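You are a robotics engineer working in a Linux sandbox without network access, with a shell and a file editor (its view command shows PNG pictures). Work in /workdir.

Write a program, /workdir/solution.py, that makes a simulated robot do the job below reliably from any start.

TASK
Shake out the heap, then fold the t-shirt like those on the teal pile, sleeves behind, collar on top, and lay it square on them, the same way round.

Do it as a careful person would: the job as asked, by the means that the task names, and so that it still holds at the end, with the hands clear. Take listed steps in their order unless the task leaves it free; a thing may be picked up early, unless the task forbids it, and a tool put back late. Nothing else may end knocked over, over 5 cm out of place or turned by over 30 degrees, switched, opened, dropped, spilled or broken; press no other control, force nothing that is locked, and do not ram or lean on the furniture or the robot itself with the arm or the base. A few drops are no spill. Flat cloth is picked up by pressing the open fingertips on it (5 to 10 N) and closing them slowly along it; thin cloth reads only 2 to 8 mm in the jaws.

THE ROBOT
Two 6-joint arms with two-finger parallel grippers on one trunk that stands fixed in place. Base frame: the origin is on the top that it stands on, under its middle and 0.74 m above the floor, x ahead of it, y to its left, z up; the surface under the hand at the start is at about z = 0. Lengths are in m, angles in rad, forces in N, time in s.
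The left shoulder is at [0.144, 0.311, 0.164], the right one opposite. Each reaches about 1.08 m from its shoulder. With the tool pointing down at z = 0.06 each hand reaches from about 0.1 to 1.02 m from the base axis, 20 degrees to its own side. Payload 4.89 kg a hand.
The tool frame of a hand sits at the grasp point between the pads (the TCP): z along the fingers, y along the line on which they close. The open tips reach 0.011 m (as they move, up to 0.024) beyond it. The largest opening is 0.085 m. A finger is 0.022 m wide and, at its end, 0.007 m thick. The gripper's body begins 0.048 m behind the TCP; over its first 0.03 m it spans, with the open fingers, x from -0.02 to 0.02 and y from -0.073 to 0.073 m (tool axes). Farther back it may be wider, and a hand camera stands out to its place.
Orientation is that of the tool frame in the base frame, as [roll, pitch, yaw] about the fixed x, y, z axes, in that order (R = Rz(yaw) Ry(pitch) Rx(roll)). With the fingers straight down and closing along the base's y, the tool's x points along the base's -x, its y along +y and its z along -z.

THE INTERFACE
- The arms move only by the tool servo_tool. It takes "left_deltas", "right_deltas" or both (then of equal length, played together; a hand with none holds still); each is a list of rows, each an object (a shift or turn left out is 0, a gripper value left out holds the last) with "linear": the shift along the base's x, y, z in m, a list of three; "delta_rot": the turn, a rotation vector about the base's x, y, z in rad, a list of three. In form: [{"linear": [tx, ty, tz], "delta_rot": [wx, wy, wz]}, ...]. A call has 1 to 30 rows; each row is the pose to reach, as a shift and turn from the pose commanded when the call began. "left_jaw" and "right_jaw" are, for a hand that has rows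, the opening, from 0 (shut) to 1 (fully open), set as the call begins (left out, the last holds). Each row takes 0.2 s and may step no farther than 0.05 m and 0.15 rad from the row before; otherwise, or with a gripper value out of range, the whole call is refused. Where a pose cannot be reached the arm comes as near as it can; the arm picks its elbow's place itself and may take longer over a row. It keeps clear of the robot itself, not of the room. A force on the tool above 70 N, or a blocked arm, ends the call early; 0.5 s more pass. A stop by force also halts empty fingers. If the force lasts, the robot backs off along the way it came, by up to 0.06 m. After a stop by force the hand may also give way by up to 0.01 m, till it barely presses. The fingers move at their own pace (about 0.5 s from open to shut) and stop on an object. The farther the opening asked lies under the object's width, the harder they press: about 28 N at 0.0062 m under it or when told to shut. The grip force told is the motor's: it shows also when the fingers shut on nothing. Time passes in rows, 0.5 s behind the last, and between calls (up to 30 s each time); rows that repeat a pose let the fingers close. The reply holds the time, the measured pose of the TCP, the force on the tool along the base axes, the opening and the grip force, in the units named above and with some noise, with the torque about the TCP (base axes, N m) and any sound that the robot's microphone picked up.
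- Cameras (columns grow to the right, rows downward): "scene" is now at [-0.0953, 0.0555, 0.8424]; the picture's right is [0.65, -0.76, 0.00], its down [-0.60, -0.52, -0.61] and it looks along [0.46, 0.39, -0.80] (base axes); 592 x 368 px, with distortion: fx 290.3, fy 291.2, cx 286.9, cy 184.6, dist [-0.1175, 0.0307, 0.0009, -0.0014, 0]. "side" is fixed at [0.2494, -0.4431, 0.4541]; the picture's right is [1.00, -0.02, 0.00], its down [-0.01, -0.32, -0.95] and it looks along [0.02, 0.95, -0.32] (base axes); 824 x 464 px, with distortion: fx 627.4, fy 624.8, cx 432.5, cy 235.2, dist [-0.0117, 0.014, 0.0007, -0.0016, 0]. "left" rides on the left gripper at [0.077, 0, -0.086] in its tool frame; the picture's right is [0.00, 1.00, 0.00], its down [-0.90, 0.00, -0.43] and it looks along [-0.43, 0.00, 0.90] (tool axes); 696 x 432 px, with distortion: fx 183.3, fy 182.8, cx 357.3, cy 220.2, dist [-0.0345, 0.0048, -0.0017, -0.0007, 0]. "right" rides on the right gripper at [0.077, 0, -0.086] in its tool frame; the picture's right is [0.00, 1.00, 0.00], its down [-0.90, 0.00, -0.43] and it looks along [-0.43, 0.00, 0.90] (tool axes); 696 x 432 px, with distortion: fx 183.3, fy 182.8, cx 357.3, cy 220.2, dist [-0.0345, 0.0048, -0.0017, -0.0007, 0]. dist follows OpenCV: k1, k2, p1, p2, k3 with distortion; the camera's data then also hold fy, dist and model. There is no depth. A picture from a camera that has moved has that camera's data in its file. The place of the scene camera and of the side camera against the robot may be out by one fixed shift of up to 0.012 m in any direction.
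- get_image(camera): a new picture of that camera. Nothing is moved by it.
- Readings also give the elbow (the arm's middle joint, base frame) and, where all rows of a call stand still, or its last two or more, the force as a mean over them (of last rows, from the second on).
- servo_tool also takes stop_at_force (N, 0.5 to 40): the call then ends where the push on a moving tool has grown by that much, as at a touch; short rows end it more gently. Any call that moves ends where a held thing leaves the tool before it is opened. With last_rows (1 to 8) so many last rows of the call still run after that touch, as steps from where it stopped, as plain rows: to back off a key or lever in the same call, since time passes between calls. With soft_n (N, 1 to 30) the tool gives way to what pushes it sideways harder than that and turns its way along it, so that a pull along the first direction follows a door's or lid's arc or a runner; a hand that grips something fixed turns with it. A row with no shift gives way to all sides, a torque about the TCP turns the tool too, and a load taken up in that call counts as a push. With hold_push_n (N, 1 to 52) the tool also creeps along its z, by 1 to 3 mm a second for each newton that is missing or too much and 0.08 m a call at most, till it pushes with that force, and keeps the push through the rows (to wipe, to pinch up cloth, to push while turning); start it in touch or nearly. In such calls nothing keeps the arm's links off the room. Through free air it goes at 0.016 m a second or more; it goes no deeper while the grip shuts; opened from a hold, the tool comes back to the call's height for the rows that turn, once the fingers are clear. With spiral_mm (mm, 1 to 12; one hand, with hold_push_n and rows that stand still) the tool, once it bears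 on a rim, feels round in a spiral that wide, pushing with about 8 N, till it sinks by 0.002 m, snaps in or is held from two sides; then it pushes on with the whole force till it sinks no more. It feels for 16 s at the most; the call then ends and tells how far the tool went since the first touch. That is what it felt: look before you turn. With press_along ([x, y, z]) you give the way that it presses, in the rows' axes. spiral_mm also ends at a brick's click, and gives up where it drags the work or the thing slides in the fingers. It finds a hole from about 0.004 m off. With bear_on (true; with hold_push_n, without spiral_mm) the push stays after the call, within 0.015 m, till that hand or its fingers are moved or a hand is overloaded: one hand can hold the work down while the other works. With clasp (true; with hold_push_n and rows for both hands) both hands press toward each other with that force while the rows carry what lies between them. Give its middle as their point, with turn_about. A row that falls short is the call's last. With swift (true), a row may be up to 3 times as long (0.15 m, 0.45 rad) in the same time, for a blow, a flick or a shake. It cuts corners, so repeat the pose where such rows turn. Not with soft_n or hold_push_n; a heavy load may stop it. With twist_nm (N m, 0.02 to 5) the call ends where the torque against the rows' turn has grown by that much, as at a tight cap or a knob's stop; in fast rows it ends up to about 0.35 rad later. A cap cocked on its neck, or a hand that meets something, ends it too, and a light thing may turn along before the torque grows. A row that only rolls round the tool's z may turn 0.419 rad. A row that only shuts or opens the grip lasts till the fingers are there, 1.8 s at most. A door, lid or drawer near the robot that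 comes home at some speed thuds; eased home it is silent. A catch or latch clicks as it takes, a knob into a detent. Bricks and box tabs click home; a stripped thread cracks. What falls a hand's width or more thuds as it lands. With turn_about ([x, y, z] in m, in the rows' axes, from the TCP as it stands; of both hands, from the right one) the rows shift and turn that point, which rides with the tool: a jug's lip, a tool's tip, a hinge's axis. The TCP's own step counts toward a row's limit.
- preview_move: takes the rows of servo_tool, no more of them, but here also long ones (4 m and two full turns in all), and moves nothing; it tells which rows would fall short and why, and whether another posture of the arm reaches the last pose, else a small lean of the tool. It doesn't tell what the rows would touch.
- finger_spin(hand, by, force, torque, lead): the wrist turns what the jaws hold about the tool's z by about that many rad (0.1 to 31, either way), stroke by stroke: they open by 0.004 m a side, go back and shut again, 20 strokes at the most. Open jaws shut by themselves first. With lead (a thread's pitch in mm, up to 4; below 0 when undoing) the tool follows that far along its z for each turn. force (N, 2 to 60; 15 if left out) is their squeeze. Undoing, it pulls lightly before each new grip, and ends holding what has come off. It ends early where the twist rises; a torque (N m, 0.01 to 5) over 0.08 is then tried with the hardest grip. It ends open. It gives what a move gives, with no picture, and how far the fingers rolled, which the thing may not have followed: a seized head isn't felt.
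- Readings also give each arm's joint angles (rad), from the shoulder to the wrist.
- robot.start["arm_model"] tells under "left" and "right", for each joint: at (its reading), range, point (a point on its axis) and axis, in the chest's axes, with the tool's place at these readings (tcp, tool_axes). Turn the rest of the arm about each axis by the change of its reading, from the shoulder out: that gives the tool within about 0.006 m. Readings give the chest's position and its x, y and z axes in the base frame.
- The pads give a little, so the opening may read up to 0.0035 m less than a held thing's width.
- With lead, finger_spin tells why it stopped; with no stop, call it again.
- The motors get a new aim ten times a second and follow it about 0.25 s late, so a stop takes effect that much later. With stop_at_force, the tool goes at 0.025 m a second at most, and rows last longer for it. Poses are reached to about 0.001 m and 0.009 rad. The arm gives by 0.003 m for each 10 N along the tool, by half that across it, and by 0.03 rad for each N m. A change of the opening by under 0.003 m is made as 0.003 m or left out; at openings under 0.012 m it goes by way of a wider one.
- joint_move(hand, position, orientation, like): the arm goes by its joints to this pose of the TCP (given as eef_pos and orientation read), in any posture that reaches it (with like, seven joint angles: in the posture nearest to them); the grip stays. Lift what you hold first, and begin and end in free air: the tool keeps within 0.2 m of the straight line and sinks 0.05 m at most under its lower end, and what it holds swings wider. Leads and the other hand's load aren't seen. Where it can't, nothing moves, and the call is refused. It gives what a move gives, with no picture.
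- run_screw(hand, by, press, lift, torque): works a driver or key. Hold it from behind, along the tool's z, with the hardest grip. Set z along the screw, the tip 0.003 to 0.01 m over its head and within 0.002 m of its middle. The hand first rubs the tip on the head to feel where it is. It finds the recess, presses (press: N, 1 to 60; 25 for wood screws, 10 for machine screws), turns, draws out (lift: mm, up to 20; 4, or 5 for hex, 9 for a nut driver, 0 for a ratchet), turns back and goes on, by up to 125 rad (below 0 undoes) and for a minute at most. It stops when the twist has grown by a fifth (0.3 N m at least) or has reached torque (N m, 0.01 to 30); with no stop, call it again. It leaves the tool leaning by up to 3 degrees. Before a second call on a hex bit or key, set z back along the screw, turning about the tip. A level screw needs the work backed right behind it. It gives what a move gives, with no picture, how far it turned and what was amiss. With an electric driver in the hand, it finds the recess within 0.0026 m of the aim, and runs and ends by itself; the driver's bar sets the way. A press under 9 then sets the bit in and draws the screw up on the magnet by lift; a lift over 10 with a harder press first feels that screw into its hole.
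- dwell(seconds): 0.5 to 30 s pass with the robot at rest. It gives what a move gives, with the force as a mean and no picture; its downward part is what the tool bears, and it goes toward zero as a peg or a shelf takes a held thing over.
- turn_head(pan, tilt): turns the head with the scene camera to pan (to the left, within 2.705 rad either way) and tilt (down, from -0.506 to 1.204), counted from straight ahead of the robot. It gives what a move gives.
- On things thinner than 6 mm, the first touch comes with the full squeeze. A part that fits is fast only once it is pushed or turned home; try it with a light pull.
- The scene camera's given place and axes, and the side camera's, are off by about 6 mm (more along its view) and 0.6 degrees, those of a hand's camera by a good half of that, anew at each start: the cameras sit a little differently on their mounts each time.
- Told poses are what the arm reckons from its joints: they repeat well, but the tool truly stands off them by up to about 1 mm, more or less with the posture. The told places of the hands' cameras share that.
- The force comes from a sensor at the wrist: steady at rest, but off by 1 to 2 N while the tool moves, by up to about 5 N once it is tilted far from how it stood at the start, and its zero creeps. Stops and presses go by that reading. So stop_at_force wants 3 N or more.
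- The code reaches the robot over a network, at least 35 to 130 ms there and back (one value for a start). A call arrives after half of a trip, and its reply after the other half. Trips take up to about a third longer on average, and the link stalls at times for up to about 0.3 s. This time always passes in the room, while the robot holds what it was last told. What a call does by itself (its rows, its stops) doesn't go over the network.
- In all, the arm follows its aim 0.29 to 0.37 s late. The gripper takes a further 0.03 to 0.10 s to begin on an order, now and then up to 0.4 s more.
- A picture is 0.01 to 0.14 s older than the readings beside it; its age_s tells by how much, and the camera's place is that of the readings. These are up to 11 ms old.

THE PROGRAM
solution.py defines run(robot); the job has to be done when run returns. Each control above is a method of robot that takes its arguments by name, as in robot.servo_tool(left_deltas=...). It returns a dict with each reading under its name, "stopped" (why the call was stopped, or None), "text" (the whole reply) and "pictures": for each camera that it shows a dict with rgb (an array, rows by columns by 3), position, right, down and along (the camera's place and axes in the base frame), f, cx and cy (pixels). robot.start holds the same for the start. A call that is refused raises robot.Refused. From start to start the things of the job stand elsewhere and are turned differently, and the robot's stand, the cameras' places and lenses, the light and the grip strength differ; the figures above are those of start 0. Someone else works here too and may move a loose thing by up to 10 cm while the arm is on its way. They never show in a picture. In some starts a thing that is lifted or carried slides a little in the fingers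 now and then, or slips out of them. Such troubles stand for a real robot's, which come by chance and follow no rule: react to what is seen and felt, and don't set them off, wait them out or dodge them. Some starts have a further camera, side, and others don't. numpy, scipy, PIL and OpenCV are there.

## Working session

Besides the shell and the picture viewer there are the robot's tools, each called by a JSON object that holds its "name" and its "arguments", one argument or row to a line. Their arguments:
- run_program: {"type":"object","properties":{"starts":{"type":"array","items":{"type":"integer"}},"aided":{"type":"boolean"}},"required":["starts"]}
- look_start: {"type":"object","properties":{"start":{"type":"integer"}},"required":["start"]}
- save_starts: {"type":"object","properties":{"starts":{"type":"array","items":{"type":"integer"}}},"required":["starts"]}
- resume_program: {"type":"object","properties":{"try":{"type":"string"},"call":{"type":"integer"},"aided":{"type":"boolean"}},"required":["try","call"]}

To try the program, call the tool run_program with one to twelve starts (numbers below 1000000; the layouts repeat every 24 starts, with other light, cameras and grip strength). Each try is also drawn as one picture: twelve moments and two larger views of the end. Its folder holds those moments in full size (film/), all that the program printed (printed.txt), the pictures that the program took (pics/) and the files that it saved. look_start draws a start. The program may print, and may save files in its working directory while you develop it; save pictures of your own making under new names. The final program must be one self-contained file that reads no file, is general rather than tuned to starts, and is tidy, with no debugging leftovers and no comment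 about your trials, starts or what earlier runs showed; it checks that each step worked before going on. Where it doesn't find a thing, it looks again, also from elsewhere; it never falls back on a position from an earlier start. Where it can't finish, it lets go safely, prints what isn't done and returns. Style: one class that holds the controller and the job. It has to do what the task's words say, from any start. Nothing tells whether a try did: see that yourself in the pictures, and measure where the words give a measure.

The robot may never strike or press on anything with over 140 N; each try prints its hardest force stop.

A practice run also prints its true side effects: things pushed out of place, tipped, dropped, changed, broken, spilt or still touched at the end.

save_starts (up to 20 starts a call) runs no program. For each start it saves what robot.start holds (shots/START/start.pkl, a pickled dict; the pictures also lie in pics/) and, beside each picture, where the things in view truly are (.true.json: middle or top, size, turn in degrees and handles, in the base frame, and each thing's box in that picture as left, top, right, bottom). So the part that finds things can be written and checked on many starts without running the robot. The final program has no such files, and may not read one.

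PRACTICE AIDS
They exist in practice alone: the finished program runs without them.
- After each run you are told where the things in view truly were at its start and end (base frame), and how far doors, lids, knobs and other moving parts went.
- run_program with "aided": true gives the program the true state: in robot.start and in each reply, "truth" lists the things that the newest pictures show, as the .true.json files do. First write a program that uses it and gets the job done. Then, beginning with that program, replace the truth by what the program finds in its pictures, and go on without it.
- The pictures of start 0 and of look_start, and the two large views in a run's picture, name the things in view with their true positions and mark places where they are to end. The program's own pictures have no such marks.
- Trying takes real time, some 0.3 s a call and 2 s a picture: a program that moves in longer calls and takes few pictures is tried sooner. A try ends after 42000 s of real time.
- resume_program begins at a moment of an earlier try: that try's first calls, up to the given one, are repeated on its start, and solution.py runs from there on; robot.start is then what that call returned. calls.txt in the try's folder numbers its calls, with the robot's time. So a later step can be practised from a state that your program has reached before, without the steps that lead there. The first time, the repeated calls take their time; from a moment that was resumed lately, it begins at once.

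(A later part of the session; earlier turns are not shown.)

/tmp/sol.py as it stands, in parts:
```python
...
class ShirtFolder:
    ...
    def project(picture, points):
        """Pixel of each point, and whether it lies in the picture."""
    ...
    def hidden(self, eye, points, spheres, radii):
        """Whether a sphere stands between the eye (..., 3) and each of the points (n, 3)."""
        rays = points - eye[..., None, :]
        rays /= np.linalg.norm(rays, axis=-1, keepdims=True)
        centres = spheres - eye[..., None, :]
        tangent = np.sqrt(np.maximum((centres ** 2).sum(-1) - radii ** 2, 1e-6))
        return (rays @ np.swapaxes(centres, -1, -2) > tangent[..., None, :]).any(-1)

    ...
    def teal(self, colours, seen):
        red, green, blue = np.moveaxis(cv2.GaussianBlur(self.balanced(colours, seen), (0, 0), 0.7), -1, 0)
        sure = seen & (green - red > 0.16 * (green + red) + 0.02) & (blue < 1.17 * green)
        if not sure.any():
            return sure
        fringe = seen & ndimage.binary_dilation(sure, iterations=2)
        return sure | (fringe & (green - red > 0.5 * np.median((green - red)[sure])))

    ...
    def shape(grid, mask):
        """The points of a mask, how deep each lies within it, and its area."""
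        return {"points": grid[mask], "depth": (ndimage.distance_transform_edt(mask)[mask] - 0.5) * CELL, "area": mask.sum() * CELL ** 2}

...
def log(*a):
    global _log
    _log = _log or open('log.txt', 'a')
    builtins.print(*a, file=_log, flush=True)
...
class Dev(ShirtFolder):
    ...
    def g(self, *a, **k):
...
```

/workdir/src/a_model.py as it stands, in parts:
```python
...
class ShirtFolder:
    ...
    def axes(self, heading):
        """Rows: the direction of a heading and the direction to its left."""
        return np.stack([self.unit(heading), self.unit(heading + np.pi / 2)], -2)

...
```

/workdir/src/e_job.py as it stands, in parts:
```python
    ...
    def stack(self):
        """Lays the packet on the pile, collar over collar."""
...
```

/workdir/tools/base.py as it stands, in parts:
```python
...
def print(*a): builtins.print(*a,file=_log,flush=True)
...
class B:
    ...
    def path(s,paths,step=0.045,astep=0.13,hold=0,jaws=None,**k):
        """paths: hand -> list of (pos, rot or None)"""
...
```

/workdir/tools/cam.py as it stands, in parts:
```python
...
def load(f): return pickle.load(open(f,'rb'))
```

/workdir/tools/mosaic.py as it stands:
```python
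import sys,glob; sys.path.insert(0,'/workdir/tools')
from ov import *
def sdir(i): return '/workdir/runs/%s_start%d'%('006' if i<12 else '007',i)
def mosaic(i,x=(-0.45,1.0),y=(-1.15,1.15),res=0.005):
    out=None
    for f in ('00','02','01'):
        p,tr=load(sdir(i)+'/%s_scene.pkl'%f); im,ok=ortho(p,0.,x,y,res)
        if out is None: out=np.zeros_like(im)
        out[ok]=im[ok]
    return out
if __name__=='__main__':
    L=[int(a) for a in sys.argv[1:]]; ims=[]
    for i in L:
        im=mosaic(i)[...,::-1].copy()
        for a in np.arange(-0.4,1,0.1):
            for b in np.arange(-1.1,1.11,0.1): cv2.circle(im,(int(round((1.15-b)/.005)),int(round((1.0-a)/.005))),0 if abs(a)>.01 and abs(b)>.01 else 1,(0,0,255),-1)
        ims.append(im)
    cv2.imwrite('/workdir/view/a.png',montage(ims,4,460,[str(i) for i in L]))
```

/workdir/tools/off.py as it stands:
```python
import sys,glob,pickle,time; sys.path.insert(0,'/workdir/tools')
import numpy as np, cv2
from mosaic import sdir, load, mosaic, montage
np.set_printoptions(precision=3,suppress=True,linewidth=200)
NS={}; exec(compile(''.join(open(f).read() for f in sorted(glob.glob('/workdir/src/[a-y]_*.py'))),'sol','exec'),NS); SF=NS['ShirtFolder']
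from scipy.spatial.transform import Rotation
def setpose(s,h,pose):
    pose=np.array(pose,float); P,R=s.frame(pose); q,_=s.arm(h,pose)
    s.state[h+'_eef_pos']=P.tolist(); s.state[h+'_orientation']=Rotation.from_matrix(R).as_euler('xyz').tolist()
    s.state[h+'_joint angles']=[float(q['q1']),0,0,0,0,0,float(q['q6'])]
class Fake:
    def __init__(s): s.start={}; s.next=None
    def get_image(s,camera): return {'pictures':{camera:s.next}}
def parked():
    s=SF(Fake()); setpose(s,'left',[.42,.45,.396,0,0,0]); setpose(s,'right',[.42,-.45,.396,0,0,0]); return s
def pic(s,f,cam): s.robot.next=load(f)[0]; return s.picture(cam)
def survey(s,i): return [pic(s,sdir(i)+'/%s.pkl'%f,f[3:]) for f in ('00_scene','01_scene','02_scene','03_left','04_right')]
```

View /workdir/view/a.png

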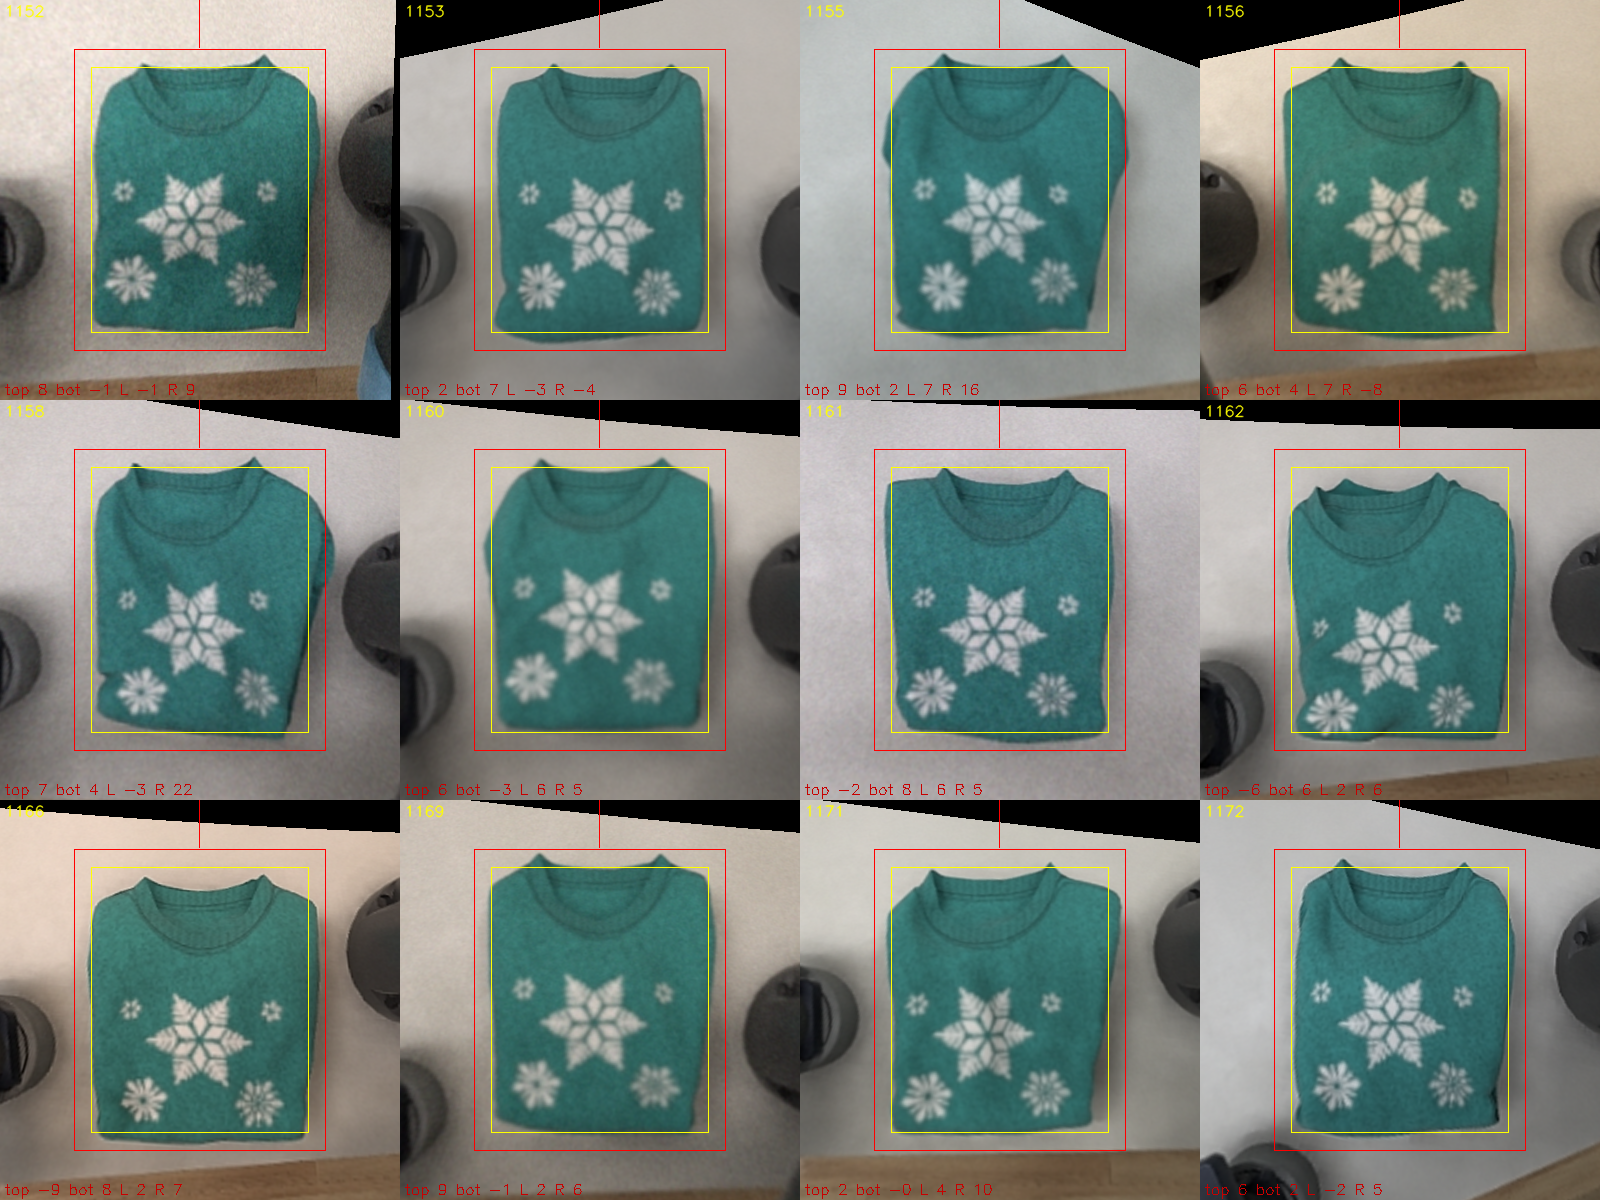

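```bash
cd /workdir && for s in 1156 1161 1171 1158 1155; do echo == $s; grep -E "FAIL|PLAN [a-z]|HEM|AMISS|STAGE|PLACE|GRIPS|SIZE|DRIFT|BOX [hs][at]" runs/041_start$s/log.txt | cut -c1-130; done; tools/py tools/seq.py 041 1156,1161 300 6; O=b tools/py tools/seq.py 041 1158,1155,1171 300 7
```

```text
== 1156
PLACE [ 0.4  -0.02] -1.18 cpu 139
HEM [-1.982  0.623] print 0.0001 cut 0.00 area 0.030 length 0.166
GRIPS None (0.39, 0.34)
STAGE [ 0.36 -0.02] 2.49 cpu 14
PLAN shake_out cost 4.0 apart 0.017
HEM [2.578 0.988] print 0.0023 cut 0.03 area 0.101 length 0.336
PLAN turn_over cost 0.5 apart 0.026
HEM [-1.222  0.999] print 0.0001 cut 0.00 area 0.135 length 0.436
AMISS (np.float64(0.0), np.float64(0.19733043333157338))
PLAN fold_side cost 0.1 apart 0.118
DRIFT 1 [0.013 0.025] (array([ 0.399, -0.028]), np.float64(-1.1664290656596523))
SIZE fold_side [0.44  0.244]
FAIL fold_side 170.7 the first side is not folded in
SIZE fold_side [0.439 0.244]
FAIL fold_side 174.2 the first side is not folded in
HEM [-1.222  0.748] print 0.0000 cut 0.00 area 0.098 length 0.436
GRIPS None (0.27, 0.44)
STAGE [0.44 0.  ] -2.75 cpu 11
PLAN shake_out cost 2.4 apart 0.021
HEM [1.698 0.886] print 0.0049 cut 0.00 area 0.090 length 0.293
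GRIPS None (0.39, 0.34)
STAGE [0.46 0.06] 3.01 cpu 23
PLAN shake_out cost 3.8 apart 0.022
HEM [2.538 0.868] print 0.0030 cut 0.00 area 0.071 length 0.340
GRIPS None (0.39, 0.34)
STAGE [ 0.38 -0.02] 2.23 cpu 3
PLAN shake_out cost 1.2 apart 0.117
HEM [2.058 0.735] print 0.0003 cut 0.00 area 0.057 length 0.230
GRIPS None (0.39, 0.34)
STAGE [0.42 0.02] 1.70 cpu 4
PLAN shake_out cost 0.7 apart 0.016
HEM [-1.422  0.782] print 0.0008 cut 0.00 area 0.061 length 0.213
GRIPS None (0.39, 0.34)
STAGE [0.42 0.02] 1.70 cpu 4
PLAN shake_out cost 0.6 apart 0.026
HEM [1.338 0.846] print 0.0050 cut 0.00 area 0.104 length 0.363
GRIPS None (0.39, 0.34)
STAGE [0.42 0.02] 1.70 cpu 3
PLAN shake_out cost 1.1 apart 0.017
HEM [1.698 0.966] print 0.0001 cut 0.00 area 0.100 length 0.307
PLAN turn_over cost 0.3 apart 0.029
HEM [-1.222  0.993] print 0.0049 cut 0.00 area 0.140 length 0.437
PLAN turn_over cost 12.0 apart 0.003
HEM [-1.222  0.962] print 0.0001 cut 0.00 area 0.132 length 0.441
AMISS (np.float64(0.0), np.float64(0.21077380214723962))
PLAN fold_side cost 0.1 apart 0.111
DRIFT 1 [0.018 0.023] (array([ 0.428, -0.026]), np.float64(-1.279901166554174))
SIZE fold_side [0.438 0.259]
FAIL fold_side 547.4 the first side is not folded in
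SIZE fold_side [0.437 0.261]
PLAN fold_side cost 0.1 apart 0.159
DRIFT -1 [0.018 0.007] (array([ 0.428, -0.026]), np.float64(-1.279901166554174))
BOX halve [ 0.436 -0.031] -1.185 [0.441 0.169]
SIZE halve [0.441 0.183]
PLAN halve cost 1.3 apart 0.012
BOX stack [0.407 0.047] -1.267 [0.222 0.179]
SIZE stack [0.222 0.181]
PLAN stack cost 4.8 apart 0.013
== 1161
PLACE [ 0.35 -0.24] -1.27 cpu 77
HEM [0.738 0.625] print 0.0001 cut 0.00 area 0.030 length 0.175
GRIPS None (0.39, 0.34)
STAGE [ 0.36 -0.2 ] 1.57 cpu 10
PLAN shake_out cost 4.1 apart 0.008
HEM [1.498 0.994] print 0.0024 cut 0.02 area 0.095 length 0.305
PLAN turn_over cost 1.7 apart 0.007
HEM [-1.222  0.999] print 0.0001 cut 0.04 area 0.131 length 0.416
AMISS (np.float64(0.000124), np.float64(0.1895286872041106))
STAGE [ 0.25 -0.19] 2.49 cpu 45
PLAN turn_over cost 8.2 apart 0.023
HEM [2.538 0.96 ] print 0.0052 cut 0.00 area 0.139 length 0.433
PLAN turn_over cost 3.3 apart 0.022
HEM [-1.302  0.972] print 0.0001 cut 0.00 area 0.134 length 0.431
AMISS (np.float64(0.0), np.float64(0.21534577847703149))
PLAN fold_side cost 0.2 apart 0.050
DRIFT 1 [0.02 0.02] (array([ 0.355, -0.254]), np.float64(-1.2820510517207375))
SIZE fold_side [0.442 0.337]
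PLAN fold_side cost 2.2 apart 0.007
DRIFT -1 [0.018 0.017] (array([ 0.355, -0.254]), np.float64(-1.2820510517207375))
BOX halve [ 0.359 -0.261] -1.314 [0.439 0.172]
SIZE halve [0.439 0.182]
PLAN halve cost 11.2 apart 0.008
BOX stack [ 0.341 -0.171] -1.399 [0.223 0.178]
SIZE stack [0.223 0.184]
PLAN stack cost 5.4 apart 0.008
== 1171
PLACE [0.34 0.08] -1.31 cpu 151
HEM [-2.502  0.623] print 0.0001 cut 0.00 area 0.030 length 0.166
GRIPS None (0.39, 0.34)
STAGE [0.34 0.08] 2.23 cpu 7
PLAN shake_out cost 2.8 apart 0.016
HEM [2.258 0.99 ] print 0.0021 cut 0.00 area 0.096 length 0.302
PLAN turn_over cost 1.3 apart 0.004
HEM [-1.302  1.004] print 0.0001 cut 0.00 area 0.136 length 0.440
AMISS (np.float64(0.00022799999999999999), np.float64(0.1768806828050083))
STAGE [0.38 0.02] 1.57 cpu 5
PLAN turn_over cost 0.8 apart 0.017
HEM [1.618 0.998] print 0.0052 cut 0.04 area 0.143 length 0.435
PLAN turn_over cost 1.0 apart 0.012
HEM [-1.302  1.001] print 0.0001 cut 0.01 area 0.138 length 0.440
AMISS (np.float64(4.4e-05), np.float64(0.18226701470825213))
PLAN fold_side cost 0.1 apart 0.137
DRIFT 1 [0.02  0.025] (array([0.33 , 0.068]), np.float64(-1.2690327694630716))
SIZE fold_side [0.445 0.338]
PLAN fold_side cost 0.0 apart 0.153
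DRIFT -1 [0.02  0.022] (array([0.33 , 0.068]), np.float64(-1.2690327694630716))
BOX halve [0.334 0.062] -1.290 [0.44  0.169]
SIZE halve [0.44  0.182]
PLAN halve cost 2.7 apart 0.012
BOX stack [0.314 0.148] -1.328 [0.218 0.176]
SIZE stack [0.218 0.179]
PLAN stack cost 4.2 apart 0.019
== 1158
PLACE [0.34 0.1 ] 1.05 cpu 147
HEM [-2.022  0.625] print 0.0001 cut 0.00 area 0.030 length 0.168
GRIPS None (0.39, 0.34)
STAGE [0.36 0.04] -2.49 cpu 8
PLAN shake_out cost 1.7 apart 0.015
HEM [-2.462  0.985] print 0.0022 cut 0.00 area 0.098 length 0.306
PLAN turn_over cost 0.4 apart 0.070
HEM [1.018 1.001] print 0.0001 cut 0.00 area 0.141 length 0.444
AMISS (np.float64(0.0), np.float64(0.19571443270866656))
PLAN fold_side cost 1.0 apart 0.015
DRIFT 1 [0.018 0.021] (array([0.338, 0.101]), np.float64(1.02565709136665))
SIZE fold_side [0.441 0.299]
PLAN fold_side cost 0.2 apart 0.084
DRIFT -1 [0.024 0.025] (array([0.338, 0.101]), np.float64(1.02565709136665))
BOX halve [0.339 0.111] 1.034 [0.444 0.165]
SIZE halve [0.444 0.177]
PLAN halve cost 1.4 apart 0.010
BOX stack [0.291 0.034] 1.015 [0.22 0.17]
SIZE stack [0.22  0.172]
PLAN stack cost 5.2 apart 0.016
== 1155
PLACE [ 0.32 -0.15] 2.58 cpu 201
HEM [0.298 0.622] print 0.0001 cut 0.00 area 0.029 length 0.163
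GRIPS None (0.39, 0.34)
STAGE [ 0.38 -0.12] -0.00 cpu 2
PLAN shake_out cost 1.1 apart 0.027
HEM [-0.022  0.982] print 0.0025 cut 0.01 area 0.098 length 0.323
PLAN turn_over cost 1.7 apart 0.039
HEM [2.578 1.001] print 0.0001 cut 0.00 area 0.135 length 0.439
AMISS (np.float64(8.8e-05), np.float64(0.19543228824424477))
PLAN fold_side cost 3.5 apart 0.001
DRIFT 1 [0.007 0.018] (array([ 0.31 , -0.141]), np.float64(2.6097097941020677))
SIZE fold_side [0.443 0.305]
PLAN fold_side cost 0.4 apart 0.031
DRIFT -1 [0.015 0.021] (array([ 0.31 , -0.141]), np.float64(2.6097097941020677))
BOX halve [ 0.298 -0.136] 2.622 [0.441 0.166]
SIZE halve [0.441 0.182]
PLAN halve cost 2.8 apart 0.010
BOX stack [ 0.371 -0.179] 2.637 [0.216 0.175]
SIZE stack [0.216 0.182]
PLAN stack cost 3.3 apart 0.015
```

View /workdir/view/a.png

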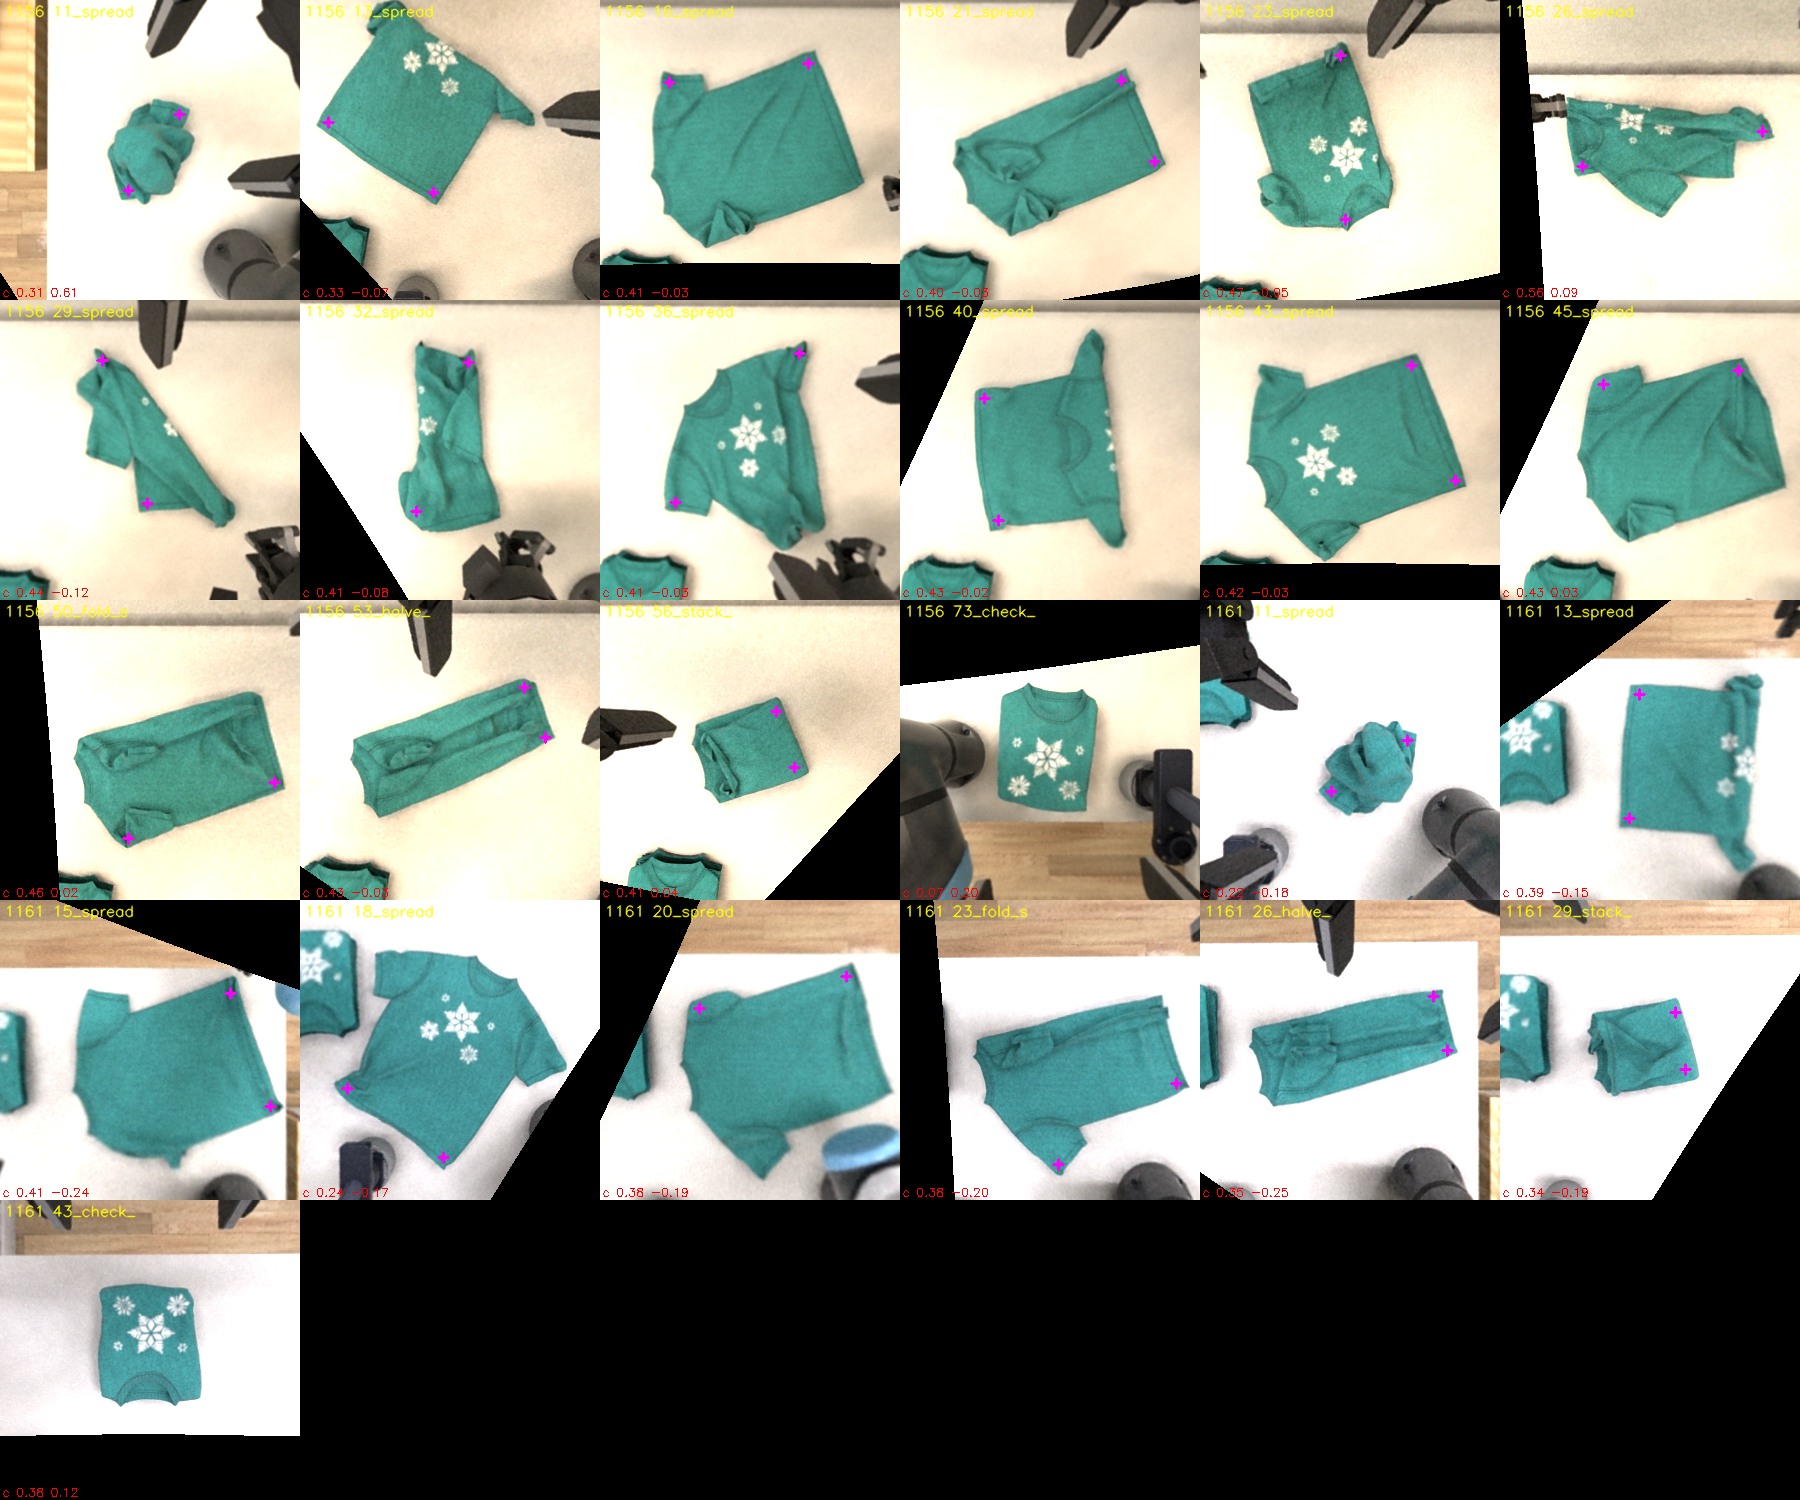

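View /workdir/view/b.png

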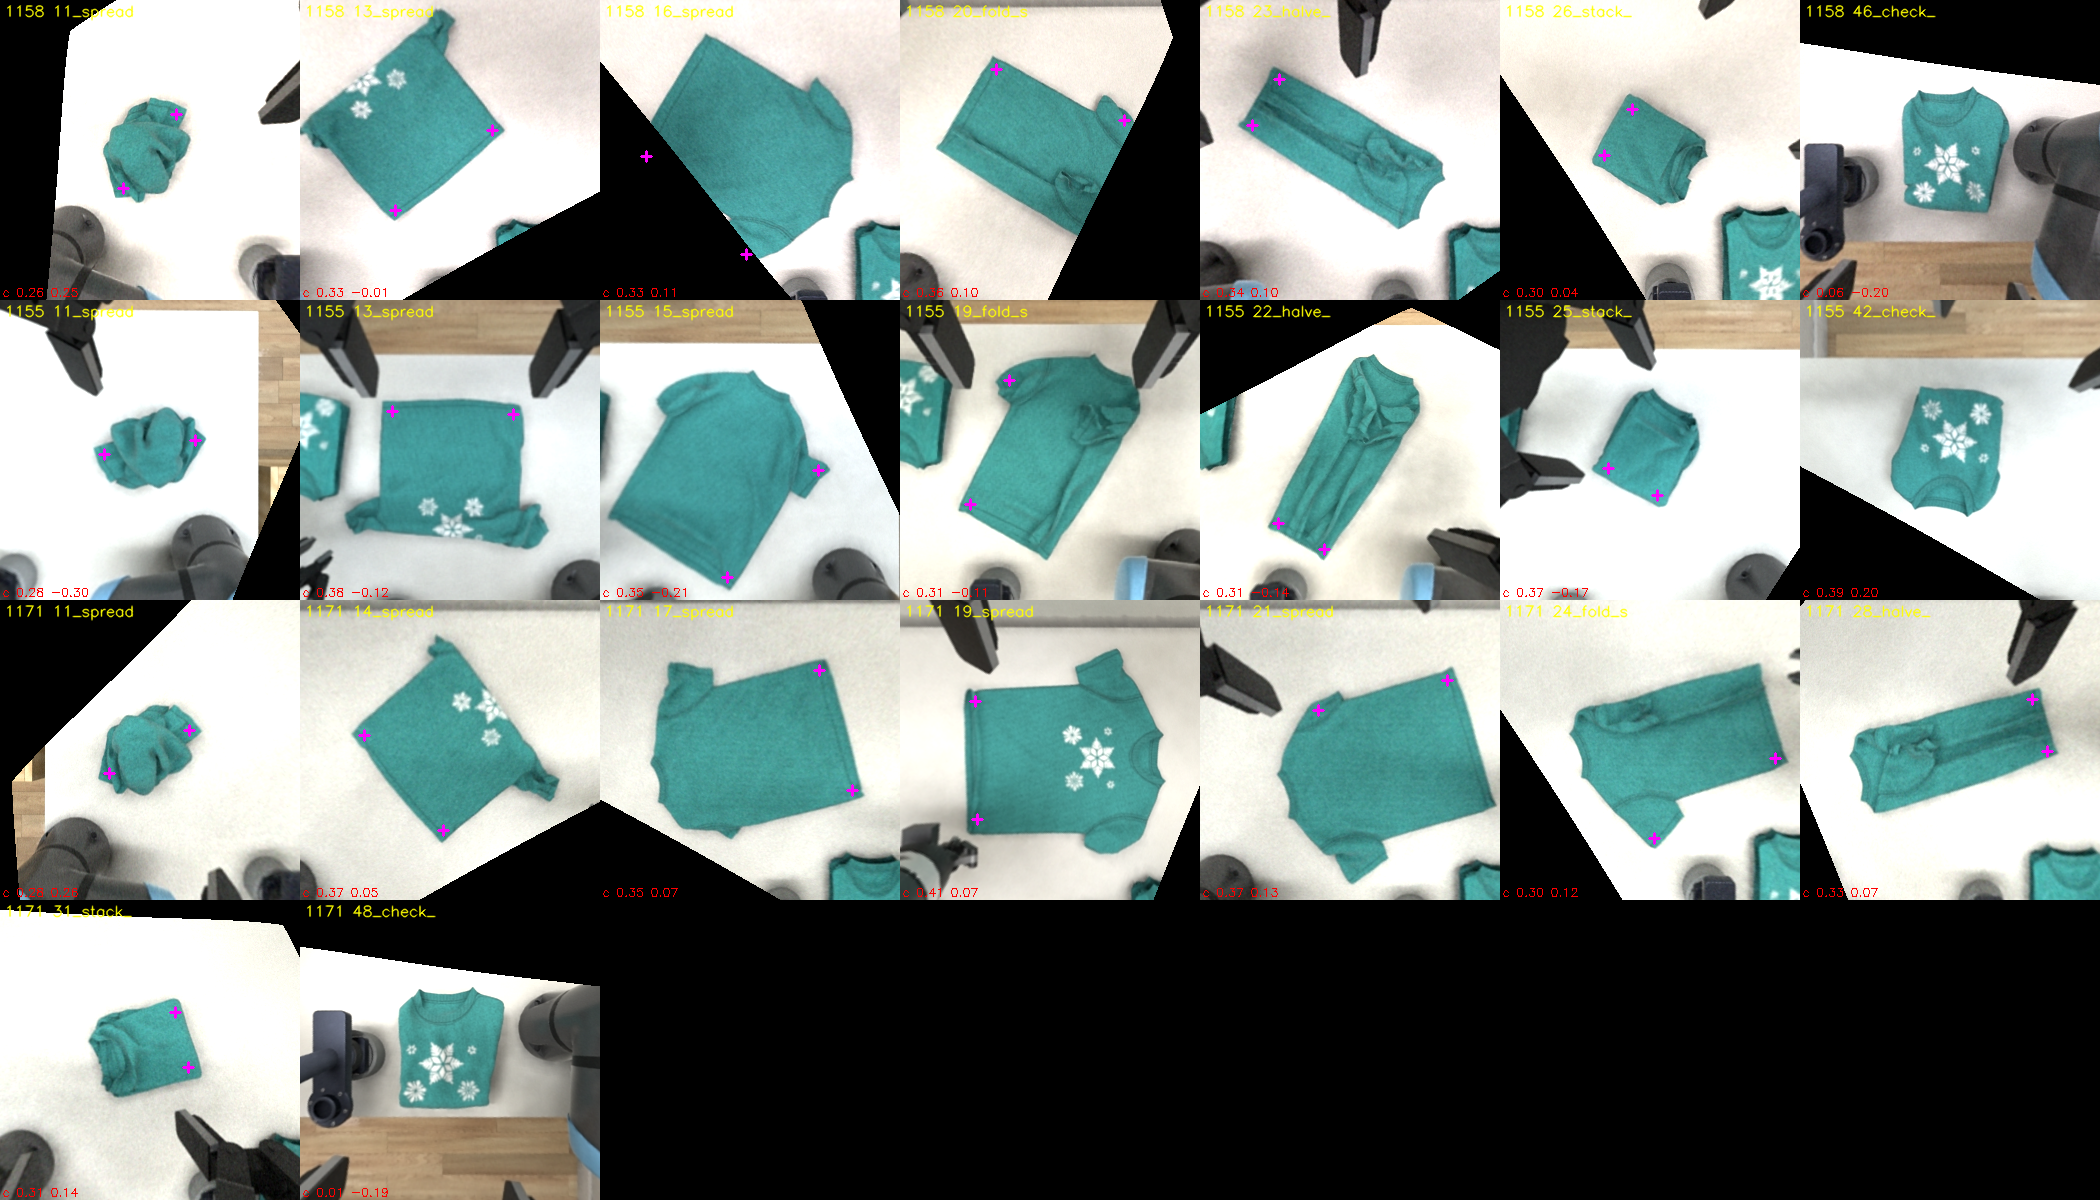

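```bash
cd /workdir && cat tools/sleeves.py tools/fin.py; ls runs | cut -c1-3 | uniq -c | tail -18; ls runs/041_start1158
```

```text
from off import *
import re,os
from scipy import ndimage
s=parked(); s.table=[(np.array([1.,0]),9,False)]; out=[]
for d in sorted(glob.glob('/workdir/runs/02[2-7]*')+glob.glob('/workdir/runs/03[4-9]*')+glob.glob('/workdir/runs/0[4-9]*')):
    best=None
    for f in sorted(glob.glob(d+'/[0-9][0-9]_*look.pkl')):
        if not re.search('spread|fold_side|turn_over',f): continue
        p=load(f)[0]
        if 'screens' not in p or not p.get('pile'): continue
        s.pile=dict(p['pile'],top=0.04); sh=s.outline([p],p['position'][:2],0.004)
        if not sh or len(sh['points'])*4e-6<0.122 or sh['print']>0.0007: continue
        c=sh['points'].mean(0); h,l=s.find_hem(sh,0); h2,l2=s.find_hem(sh,np.pi); h=h if l>l2 else h2
        try: mid,h,L=s.centre_line(sh,h)
        except Exception: continue
        if best is None or len(sh['cut'])<best[0]: best=(len(sh['cut']),p,sh,mid-L/2*s.unit(h),h)
    if not best: continue
    _,p,sh,neck,h=best; loc=(sh['points']-neck)@s.axes(h).T
    for sg in (1,-1):
        reach=(sg*loc[:,1]).max()
        g=np.stack(np.meshgrid(np.arange(-0.01,0.25,0.001),np.arange(0.02,0.28,0.001)*sg,indexing='ij'),-1); P=neck+g@s.axes(h)
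        u,v,_=s.project(p,np.concatenate([P,np.full(P.shape[:2]+(1,),0.004)],-1)); im=cv2.remap(p['rgb'],u.astype('f4'),v.astype('f4'),cv2.INTER_CUBIC)
        out.append((reach,os.path.basename(d).replace('start',''),im))
out.sort(key=lambda x:x[0]); pickle.dump(out,open('/tmp/sleeves.pkl','wb')); print(len(out),np.round([1000*o[0] for o in out]))
cv2.imwrite('/workdir/view/a.png',montage([np.clip(o[2][...,::-1]*150./np.median(o[2][100:200,20:100,1]),0,255).astype('u1') for o in out[:24]],6,260,['%s %.0f'%(o[1],1000*o[0]) for o in out[:24]]))
"""fin.py run [starts]: last check picture in the pile's frame, collar up, with the pile's outline and 1.5 cm beyond"""
from off import *
import os
from scipy import ndimage
s=parked(); ims=[];lab=[]; W=int(os.environ.get('W',400)); R=0.17
ds=sorted(glob.glob('/workdir/runs/'+sys.argv[1]+'*'),key=lambda d:int(d.split('start')[1]))
if len(sys.argv)>2: ds=[d for d in ds if d.split('start')[1] in sys.argv[2].split(',')]
for d in ds:
    fs=sorted(glob.glob(d+'/[0-9][0-9]_check_look.pkl'))
    for f in (fs if os.environ.get('ALL') else fs[-1:]):
        p=load(f)[0]; P=p['pile']; ax=s.axes(P['heading']); t=np.linspace(R,-R,W)
        loc=np.stack(np.meshgrid(t,t,indexing='ij'),-1); pts=np.concatenate([P['centre']+loc@ax,np.full((W,W,1),P["top"]+0.018)],-1)
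        u,v,ins=s.project(p,pts); col=cv2.remap(p['rgb'].astype('f4'),u.astype('f4'),v.astype('f4'),cv2.INTER_CUBIC)
        m=s.teal(col,ins); lb,n=ndimage.label(m); m=ndimage.binary_fill_holes(lb==np.bincount(lb[lb>0]).argmax()); q=loc[m]
        im=np.ascontiguousarray(np.clip(col*110/np.median(col[m][:,1]),0,255).astype('u1')[...,::-1])
        px=lambda a,b:(int((R-b)*W/2/R),int((R-a)*W/2/R))
        h=np.array([0.226,0.184])/2
        for e,c in ((0,(0,255,255)),(0.015,(0,0,255))): cv2.rectangle(im,px(*(h+e)),px(*-(h+e)),c,1)
        cv2.line(im,px(R,0),px(R-0.04,0),(0,0,255))
        over=1000*np.r_[q[:,0].max()-h[0],-q[:,0].min()-h[0],q[:,1].max()-h[1],-q[:,1].min()-h[1]]
        txt='top %.0f bot %.0f L %.0f R %.0f'%tuple(over); print(d.split('start')[1],txt,'cam h %.2f off %.2f'%(p['position'][2],np.linalg.norm(p['position'][:2]-P['centre'])))
        cv2.putText(im,txt,(4,W-6),0,0.5,(0,0,200)); ims.append(im); lab.append(d.split('start')[1])
cv2.imwrite('/workdir/view/a.png',montage(ims,int(os.environ.get('C',4)),W,lab))
     12 020
     12 021
     12 022
     12 023
     12 024
     12 025
     12 026
     12 027
      1 032
      1 033
     12 034
      1 035
      1 036
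      1 037
     12 038
     12 039
     12 040
     12 041
00_survey_scene.pkl
01_survey_scene.pkl
02_survey_scene.pkl
03_survey_look.pkl
04_survey_look.pkl
05_survey_look.pkl
06_survey_look.pkl
07_survey_look.pkl
08_survey_look.pkl
09_survey_look.pkl
10_survey_look.pkl
11_spread_out_look.pkl
12_shake_out_scene.pkl
13_spread_out_look.pkl
14_turn_over_scene.pkl
15_spread_out_look.pkl
16_spread_out_look.pkl
17_fold_side_scene.pkl
18_fold_side_scene.pkl
19_fold_side_look.pkl
20_fold_side_look.pkl
21_fold_side_scene.pkl
22_fold_side_scene.pkl
23_halve_look.pkl
24_halve_scene.pkl
25_stack_look.pkl
26_stack_look.pkl
27_stack_scene.pkl
28_stack_hangsi.pkl
29_stack_hangsc.pkl
30_stack_downsi.pkl
31_stack_downsc.pkl
32_stack_downle.pkl
33_stack_downri.pkl
34_check_look.pkl
35_check_endsi.pkl
36_check_endsc.pkl
37_check_look.pkl
38_check_endsi.pkl
39_check_endsc.pkl
40_check_look.pkl
41_check_endsi.pkl
42_check_endsc.pkl
43_check_look.pkl
44_check_endsi.pkl
45_check_endsc.pkl
46_check_look.pkl
47_check_endsi.pkl
48_check_endsc.pkl
calls.txt
film
film.png
log.txt
pics
printed.txt
solution.py
state_000.st
state_028.st
state_060.st
state_108.st
state_161.st
state_186.st
state_209.st
state_243.st
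```

```bash
cd /workdir && cat > tools/al.py <<'E'
"""al.py runs : aligned views (collar up) flat / first fold / strip / packet / on pile, and numbers"""
from off import *
import os,re
from scipy import ndimage
s=parked(); s.table=[(np.array([1.,0]),9,False)]
def view(fs,c,h,ra,rb,z,k=0.0016):
    loc=np.stack(np.meshgrid(np.arange(ra[0],ra[1],k),np.arange(-rb,rb,k),indexing='ij'),-1); P=c+loc@s.axes(h); P=np.concatenate([P,np.full(P.shape[:2]+(1,),z)],-1)
    out=np.zeros(P.shape,'f4'); seen=np.zeros(P.shape[:2],bool); M=seen.copy()
    for f in fs:
        p=load(f)[0]; u,v,ins=s.project(p,P); col=cv2.remap(p['rgb'].astype('f4'),u.astype('f4'),v.astype('f4'),cv2.INTER_CUBIC)
        ins&=~s.hidden(p['position'],P.reshape(-1,3),*p['screens']).reshape(ins.shape); m=s.teal(col,ins); new=ins&~seen
        out[new]=(col*140/np.median(col[m][:,1]))[new]; M|=m&new; seen|=ins
    lb,n=ndimage.label(M); M=ndimage.binary_fill_holes(lb==np.bincount(lb[lb>0]).argmax())
    return np.ascontiguousarray(np.clip(out,0,255).astype('u1')[...,::-1]),loc[M]
def groups(d):
    fs=sorted(glob.glob(d+'/*.pkl'),key=lambda f:int(os.path.basename(f).split('_')[0])); G={}; prev=None
    for f in fs:
        k=os.path.basename(f).split('_',1)[1][:-4]
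        if k=='check_look' and k in G and 'stack_look' in G and G[k][0]>G['stack_look'][0]: continue
        if k!=prev: G[k]=[]
        G[k].append(f); prev=k
    return G
rows=[]
for run in sys.argv[1].split(','):
  for d in sorted(glob.glob('/workdir/runs/'+run+'*')):
    G=groups(d); L=open(d+'/log.txt').read()
    if 'check_look' not in G or 'FLAT' not in L: continue
    c,h,ln=eval(re.findall('FLAT (.*)',L)[-1].replace('array','np.array'))
    bx=lambda n:[float(x) for x in re.findall(r'-?\d+\.\d*',re.findall('BOX %s (.*)'%n,L)[-1])]
    a,qa=view(G['spread_out_look'],c,h,(-.24,.06),.28,.004); b,qb=view(G['fold_side_look'],c,h,(-.24,.06),.28,.004); b=b[:,:270]
    B=bx('halve'); e,qe=view(G['halve_look'],np.array(B[:2]),B[2],(-.24,.06),.13,.008)
    K=bx('stack'); f,qf=view(G['stack_look'][1:],np.array(K[:2]),K[2],(-.13,.17),.13,.012)
    P=load(G['check_look'][0])[0]['pile']; g,qg=view(G['check_look'][:1],P['centre'],P['heading']+np.pi,(-.15,.15),.14,P['top']+0.018); g=np.ascontiguousarray(g[:,::-1])
    ck=re.findall(r'CHECK .* left \[(.*?)\]',L.split('STEP stack')[-1])[0]; left=np.array(ck.split(),float); off=left[[0,3,4]].mean()+ (left[3:].mean()-left[1:3].mean())*0.8
    w=-qg[(qg[:,0]<0)][:,1]; ws=qe[qe[:,0]<-0.05][:,1]
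    tip=[qe[np.where(sg*qe[:,1]>0.02,qe[:,0]-0.2*sg*qe[:,1]*(abs(qe[:,1])<0.07),1).argmin(),1] for sg in (1,-1)]; t=np.mean(tip)
    r=1000*np.array([qa[:,1].max(),-qa[:,1].min(),ws.max()-t,-ws.min()+t,np.ptp(qf[qf[:,0]<0][:,1]),w.max()-off,-w.min()+off,np.ptp(w),off])
    name=os.path.basename(d).replace('start',''); print(name,'reach %3.0f %3.0f  strip %3.0f %3.0f packet %3.0f final %3.0f %3.0f = %3.0f off %3.0f'%tuple(r),flush=True)
    H=min(len(x) for x in (a,b,e,f,g)); im=np.ascontiguousarray(np.hstack([x[:H] for x in (a,b,e,f,g)])); cv2.putText(im,name+' w%.0f'%r[7],(2,14),0,0.5,(0,0,255)); rows.append((r,name,im))
pickle.dump(rows,open('/tmp/al.pkl','wb')); rows.sort(key=lambda x:-x[0][7])
for o,part in (('a',rows[:9]),('b',rows[-9:])): cv2.imwrite('/workdir/view/%s.png'%o,np.vstack([x[2] for x in part]))
R=np.array([x[0] for x in rows]); print(R.mean(0),R.std(0)); print(np.corrcoef(R.T).round(2))
E
tools/py tools/al.py 034,038,041
```

```text
034_1054 reach 235 235  strip  98  78 packet 174 final  86  96 = 182 off  12
034_1056 reach 235 242  strip  87  89 packet 176 final  86 111 = 197 off   6
034_1059 reach 224 240  strip  93  78 packet 168 final  92  95 = 187 off   2
034_1063 reach 232 200  strip  85  94 packet 181 final  88 106 = 194 off  17
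034_1064 reach 210 234  strip  94  80 packet 173 final  87  95 = 182 off   6
034_1065 reach 226 234  strip  71 110 packet 174 final  72 130 = 202 off  23
034_1068 reach 219 227  strip  87  95 packet 178 final  89 104 = 194 off  20
034_1075 reach 200 195  strip  86  94 packet 182 final  79 108 = 187 off   9
034_1076 reach 222 235  strip  90  92 packet 179 final  88  98 = 186 off   3
038_1081 reach 227 216  strip  86  98 packet 181 final  82 100 = 182 off  11
038_1082 reach 197 238  strip 105  82 packet 187 final 103  93 = 197 off -16
038_1084 reach 206 245  strip  87  90 packet 179 final  88 106 = 194 off  14
038_1085 reach 219 238  strip  94  85 packet 176 final  80 104 = 184 off  15
038_1087 reach 230 242  strip  90  90 packet 176 final  87 113 = 200 off  13
038_1089 reach 221 237  strip  80  94 packet 171 final  80 109 = 189 off  12
038_1091 reach 222 186  strip  97  81 packet 176 final  92  94 = 186 off  -6
038_1092 reach 230 200  strip  88  94 packet 178 final  95  92 = 187 off   5
038_1093 reach 238 229  strip 102  78 packet 178 final 105  97 = 202 off  -6
038_1094 reach 232 245  strip  96  88 packet 181 final  97  95 = 192 off  -7
038_1095 reach 195 235  strip  98  85 packet 189 final  99  93 = 192 off  -4
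038_1102 reach 240 240  strip  97  78 packet 173 final  94  83 = 178 off  -9
041_1152 reach 224 229  strip  88  88 packet 174 final  87 101 = 189 off   1
041_1153 reach 227 208  strip  92  79 packet 171 final  90  84 = 174 off  -3
041_1155 reach 208 195  strip  98  83 packet 181 final  94 104 = 198 off  -7
041_1156 reach 202 165  strip  88  93 packet 179 final  93  91 = 184 off   8
041_1158 reach 235 195  strip  93  85 packet 171 final  89 108 = 197 off  -6
041_1160 reach 197 238  strip  90  86 packet 179 final  98  99 = 197 off  -6
041_1161 reach 181 238  strip  86  94 packet 182 final  98  94 = 192 off  -1
041_1162 reach 237 221  strip  86  98 packet 181 final  76 114 = 190 off  18
041_1166 reach 232 194  strip  91  94 packet 186 final  93  99 = 192 off   1
041_1169 reach 222 234  strip  95  84 packet 178 final  91  99 = 190 off  -4
041_1171 reach 182 227  strip  91  90 packet 179 final  85 117 = 202 off   4
041_1172 reach 206 237  strip  94  84 packet 178 final  89 100 = 189 off  -4
[218.667 223.418  91.03   88.267 177.842  89.483 101.014 190.497   3.729] [16.042 20.402  6.298  7.165  4.579  7.285  9.403  6.776  9.639]
[[ 1.   -0.04 -0.03 -0.05 -0.44 -0.2   0.02 -0.18  0.18]
 [-0.04  1.    0.06 -0.15 -0.12  0.    0.11  0.16  0.01]
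 [-0.03  0.06  1.   -0.85  0.18  0.7  -0.61 -0.1  -0.73]
 [-0.05 -0.15 -0.85  1.    0.27 -0.54  0.63  0.29  0.65]
 [-0.44 -0.12  0.18  0.27  1.    0.33 -0.04  0.3  -0.16]
 [-0.2   0.    0.7  -0.54  0.33  1.   -0.7   0.11 -0.77]
 [ 0.02  0.11 -0.61  0.63 -0.04 -0.7   1.    0.64  0.6 ]
 [-0.18  0.16 -0.1   0.29  0.3   0.11  0.64  1.    0.01]
 [ 0.18  0.01 -0.73  0.65 -0.16 -0.77  0.6   0.01  1.  ]]
```

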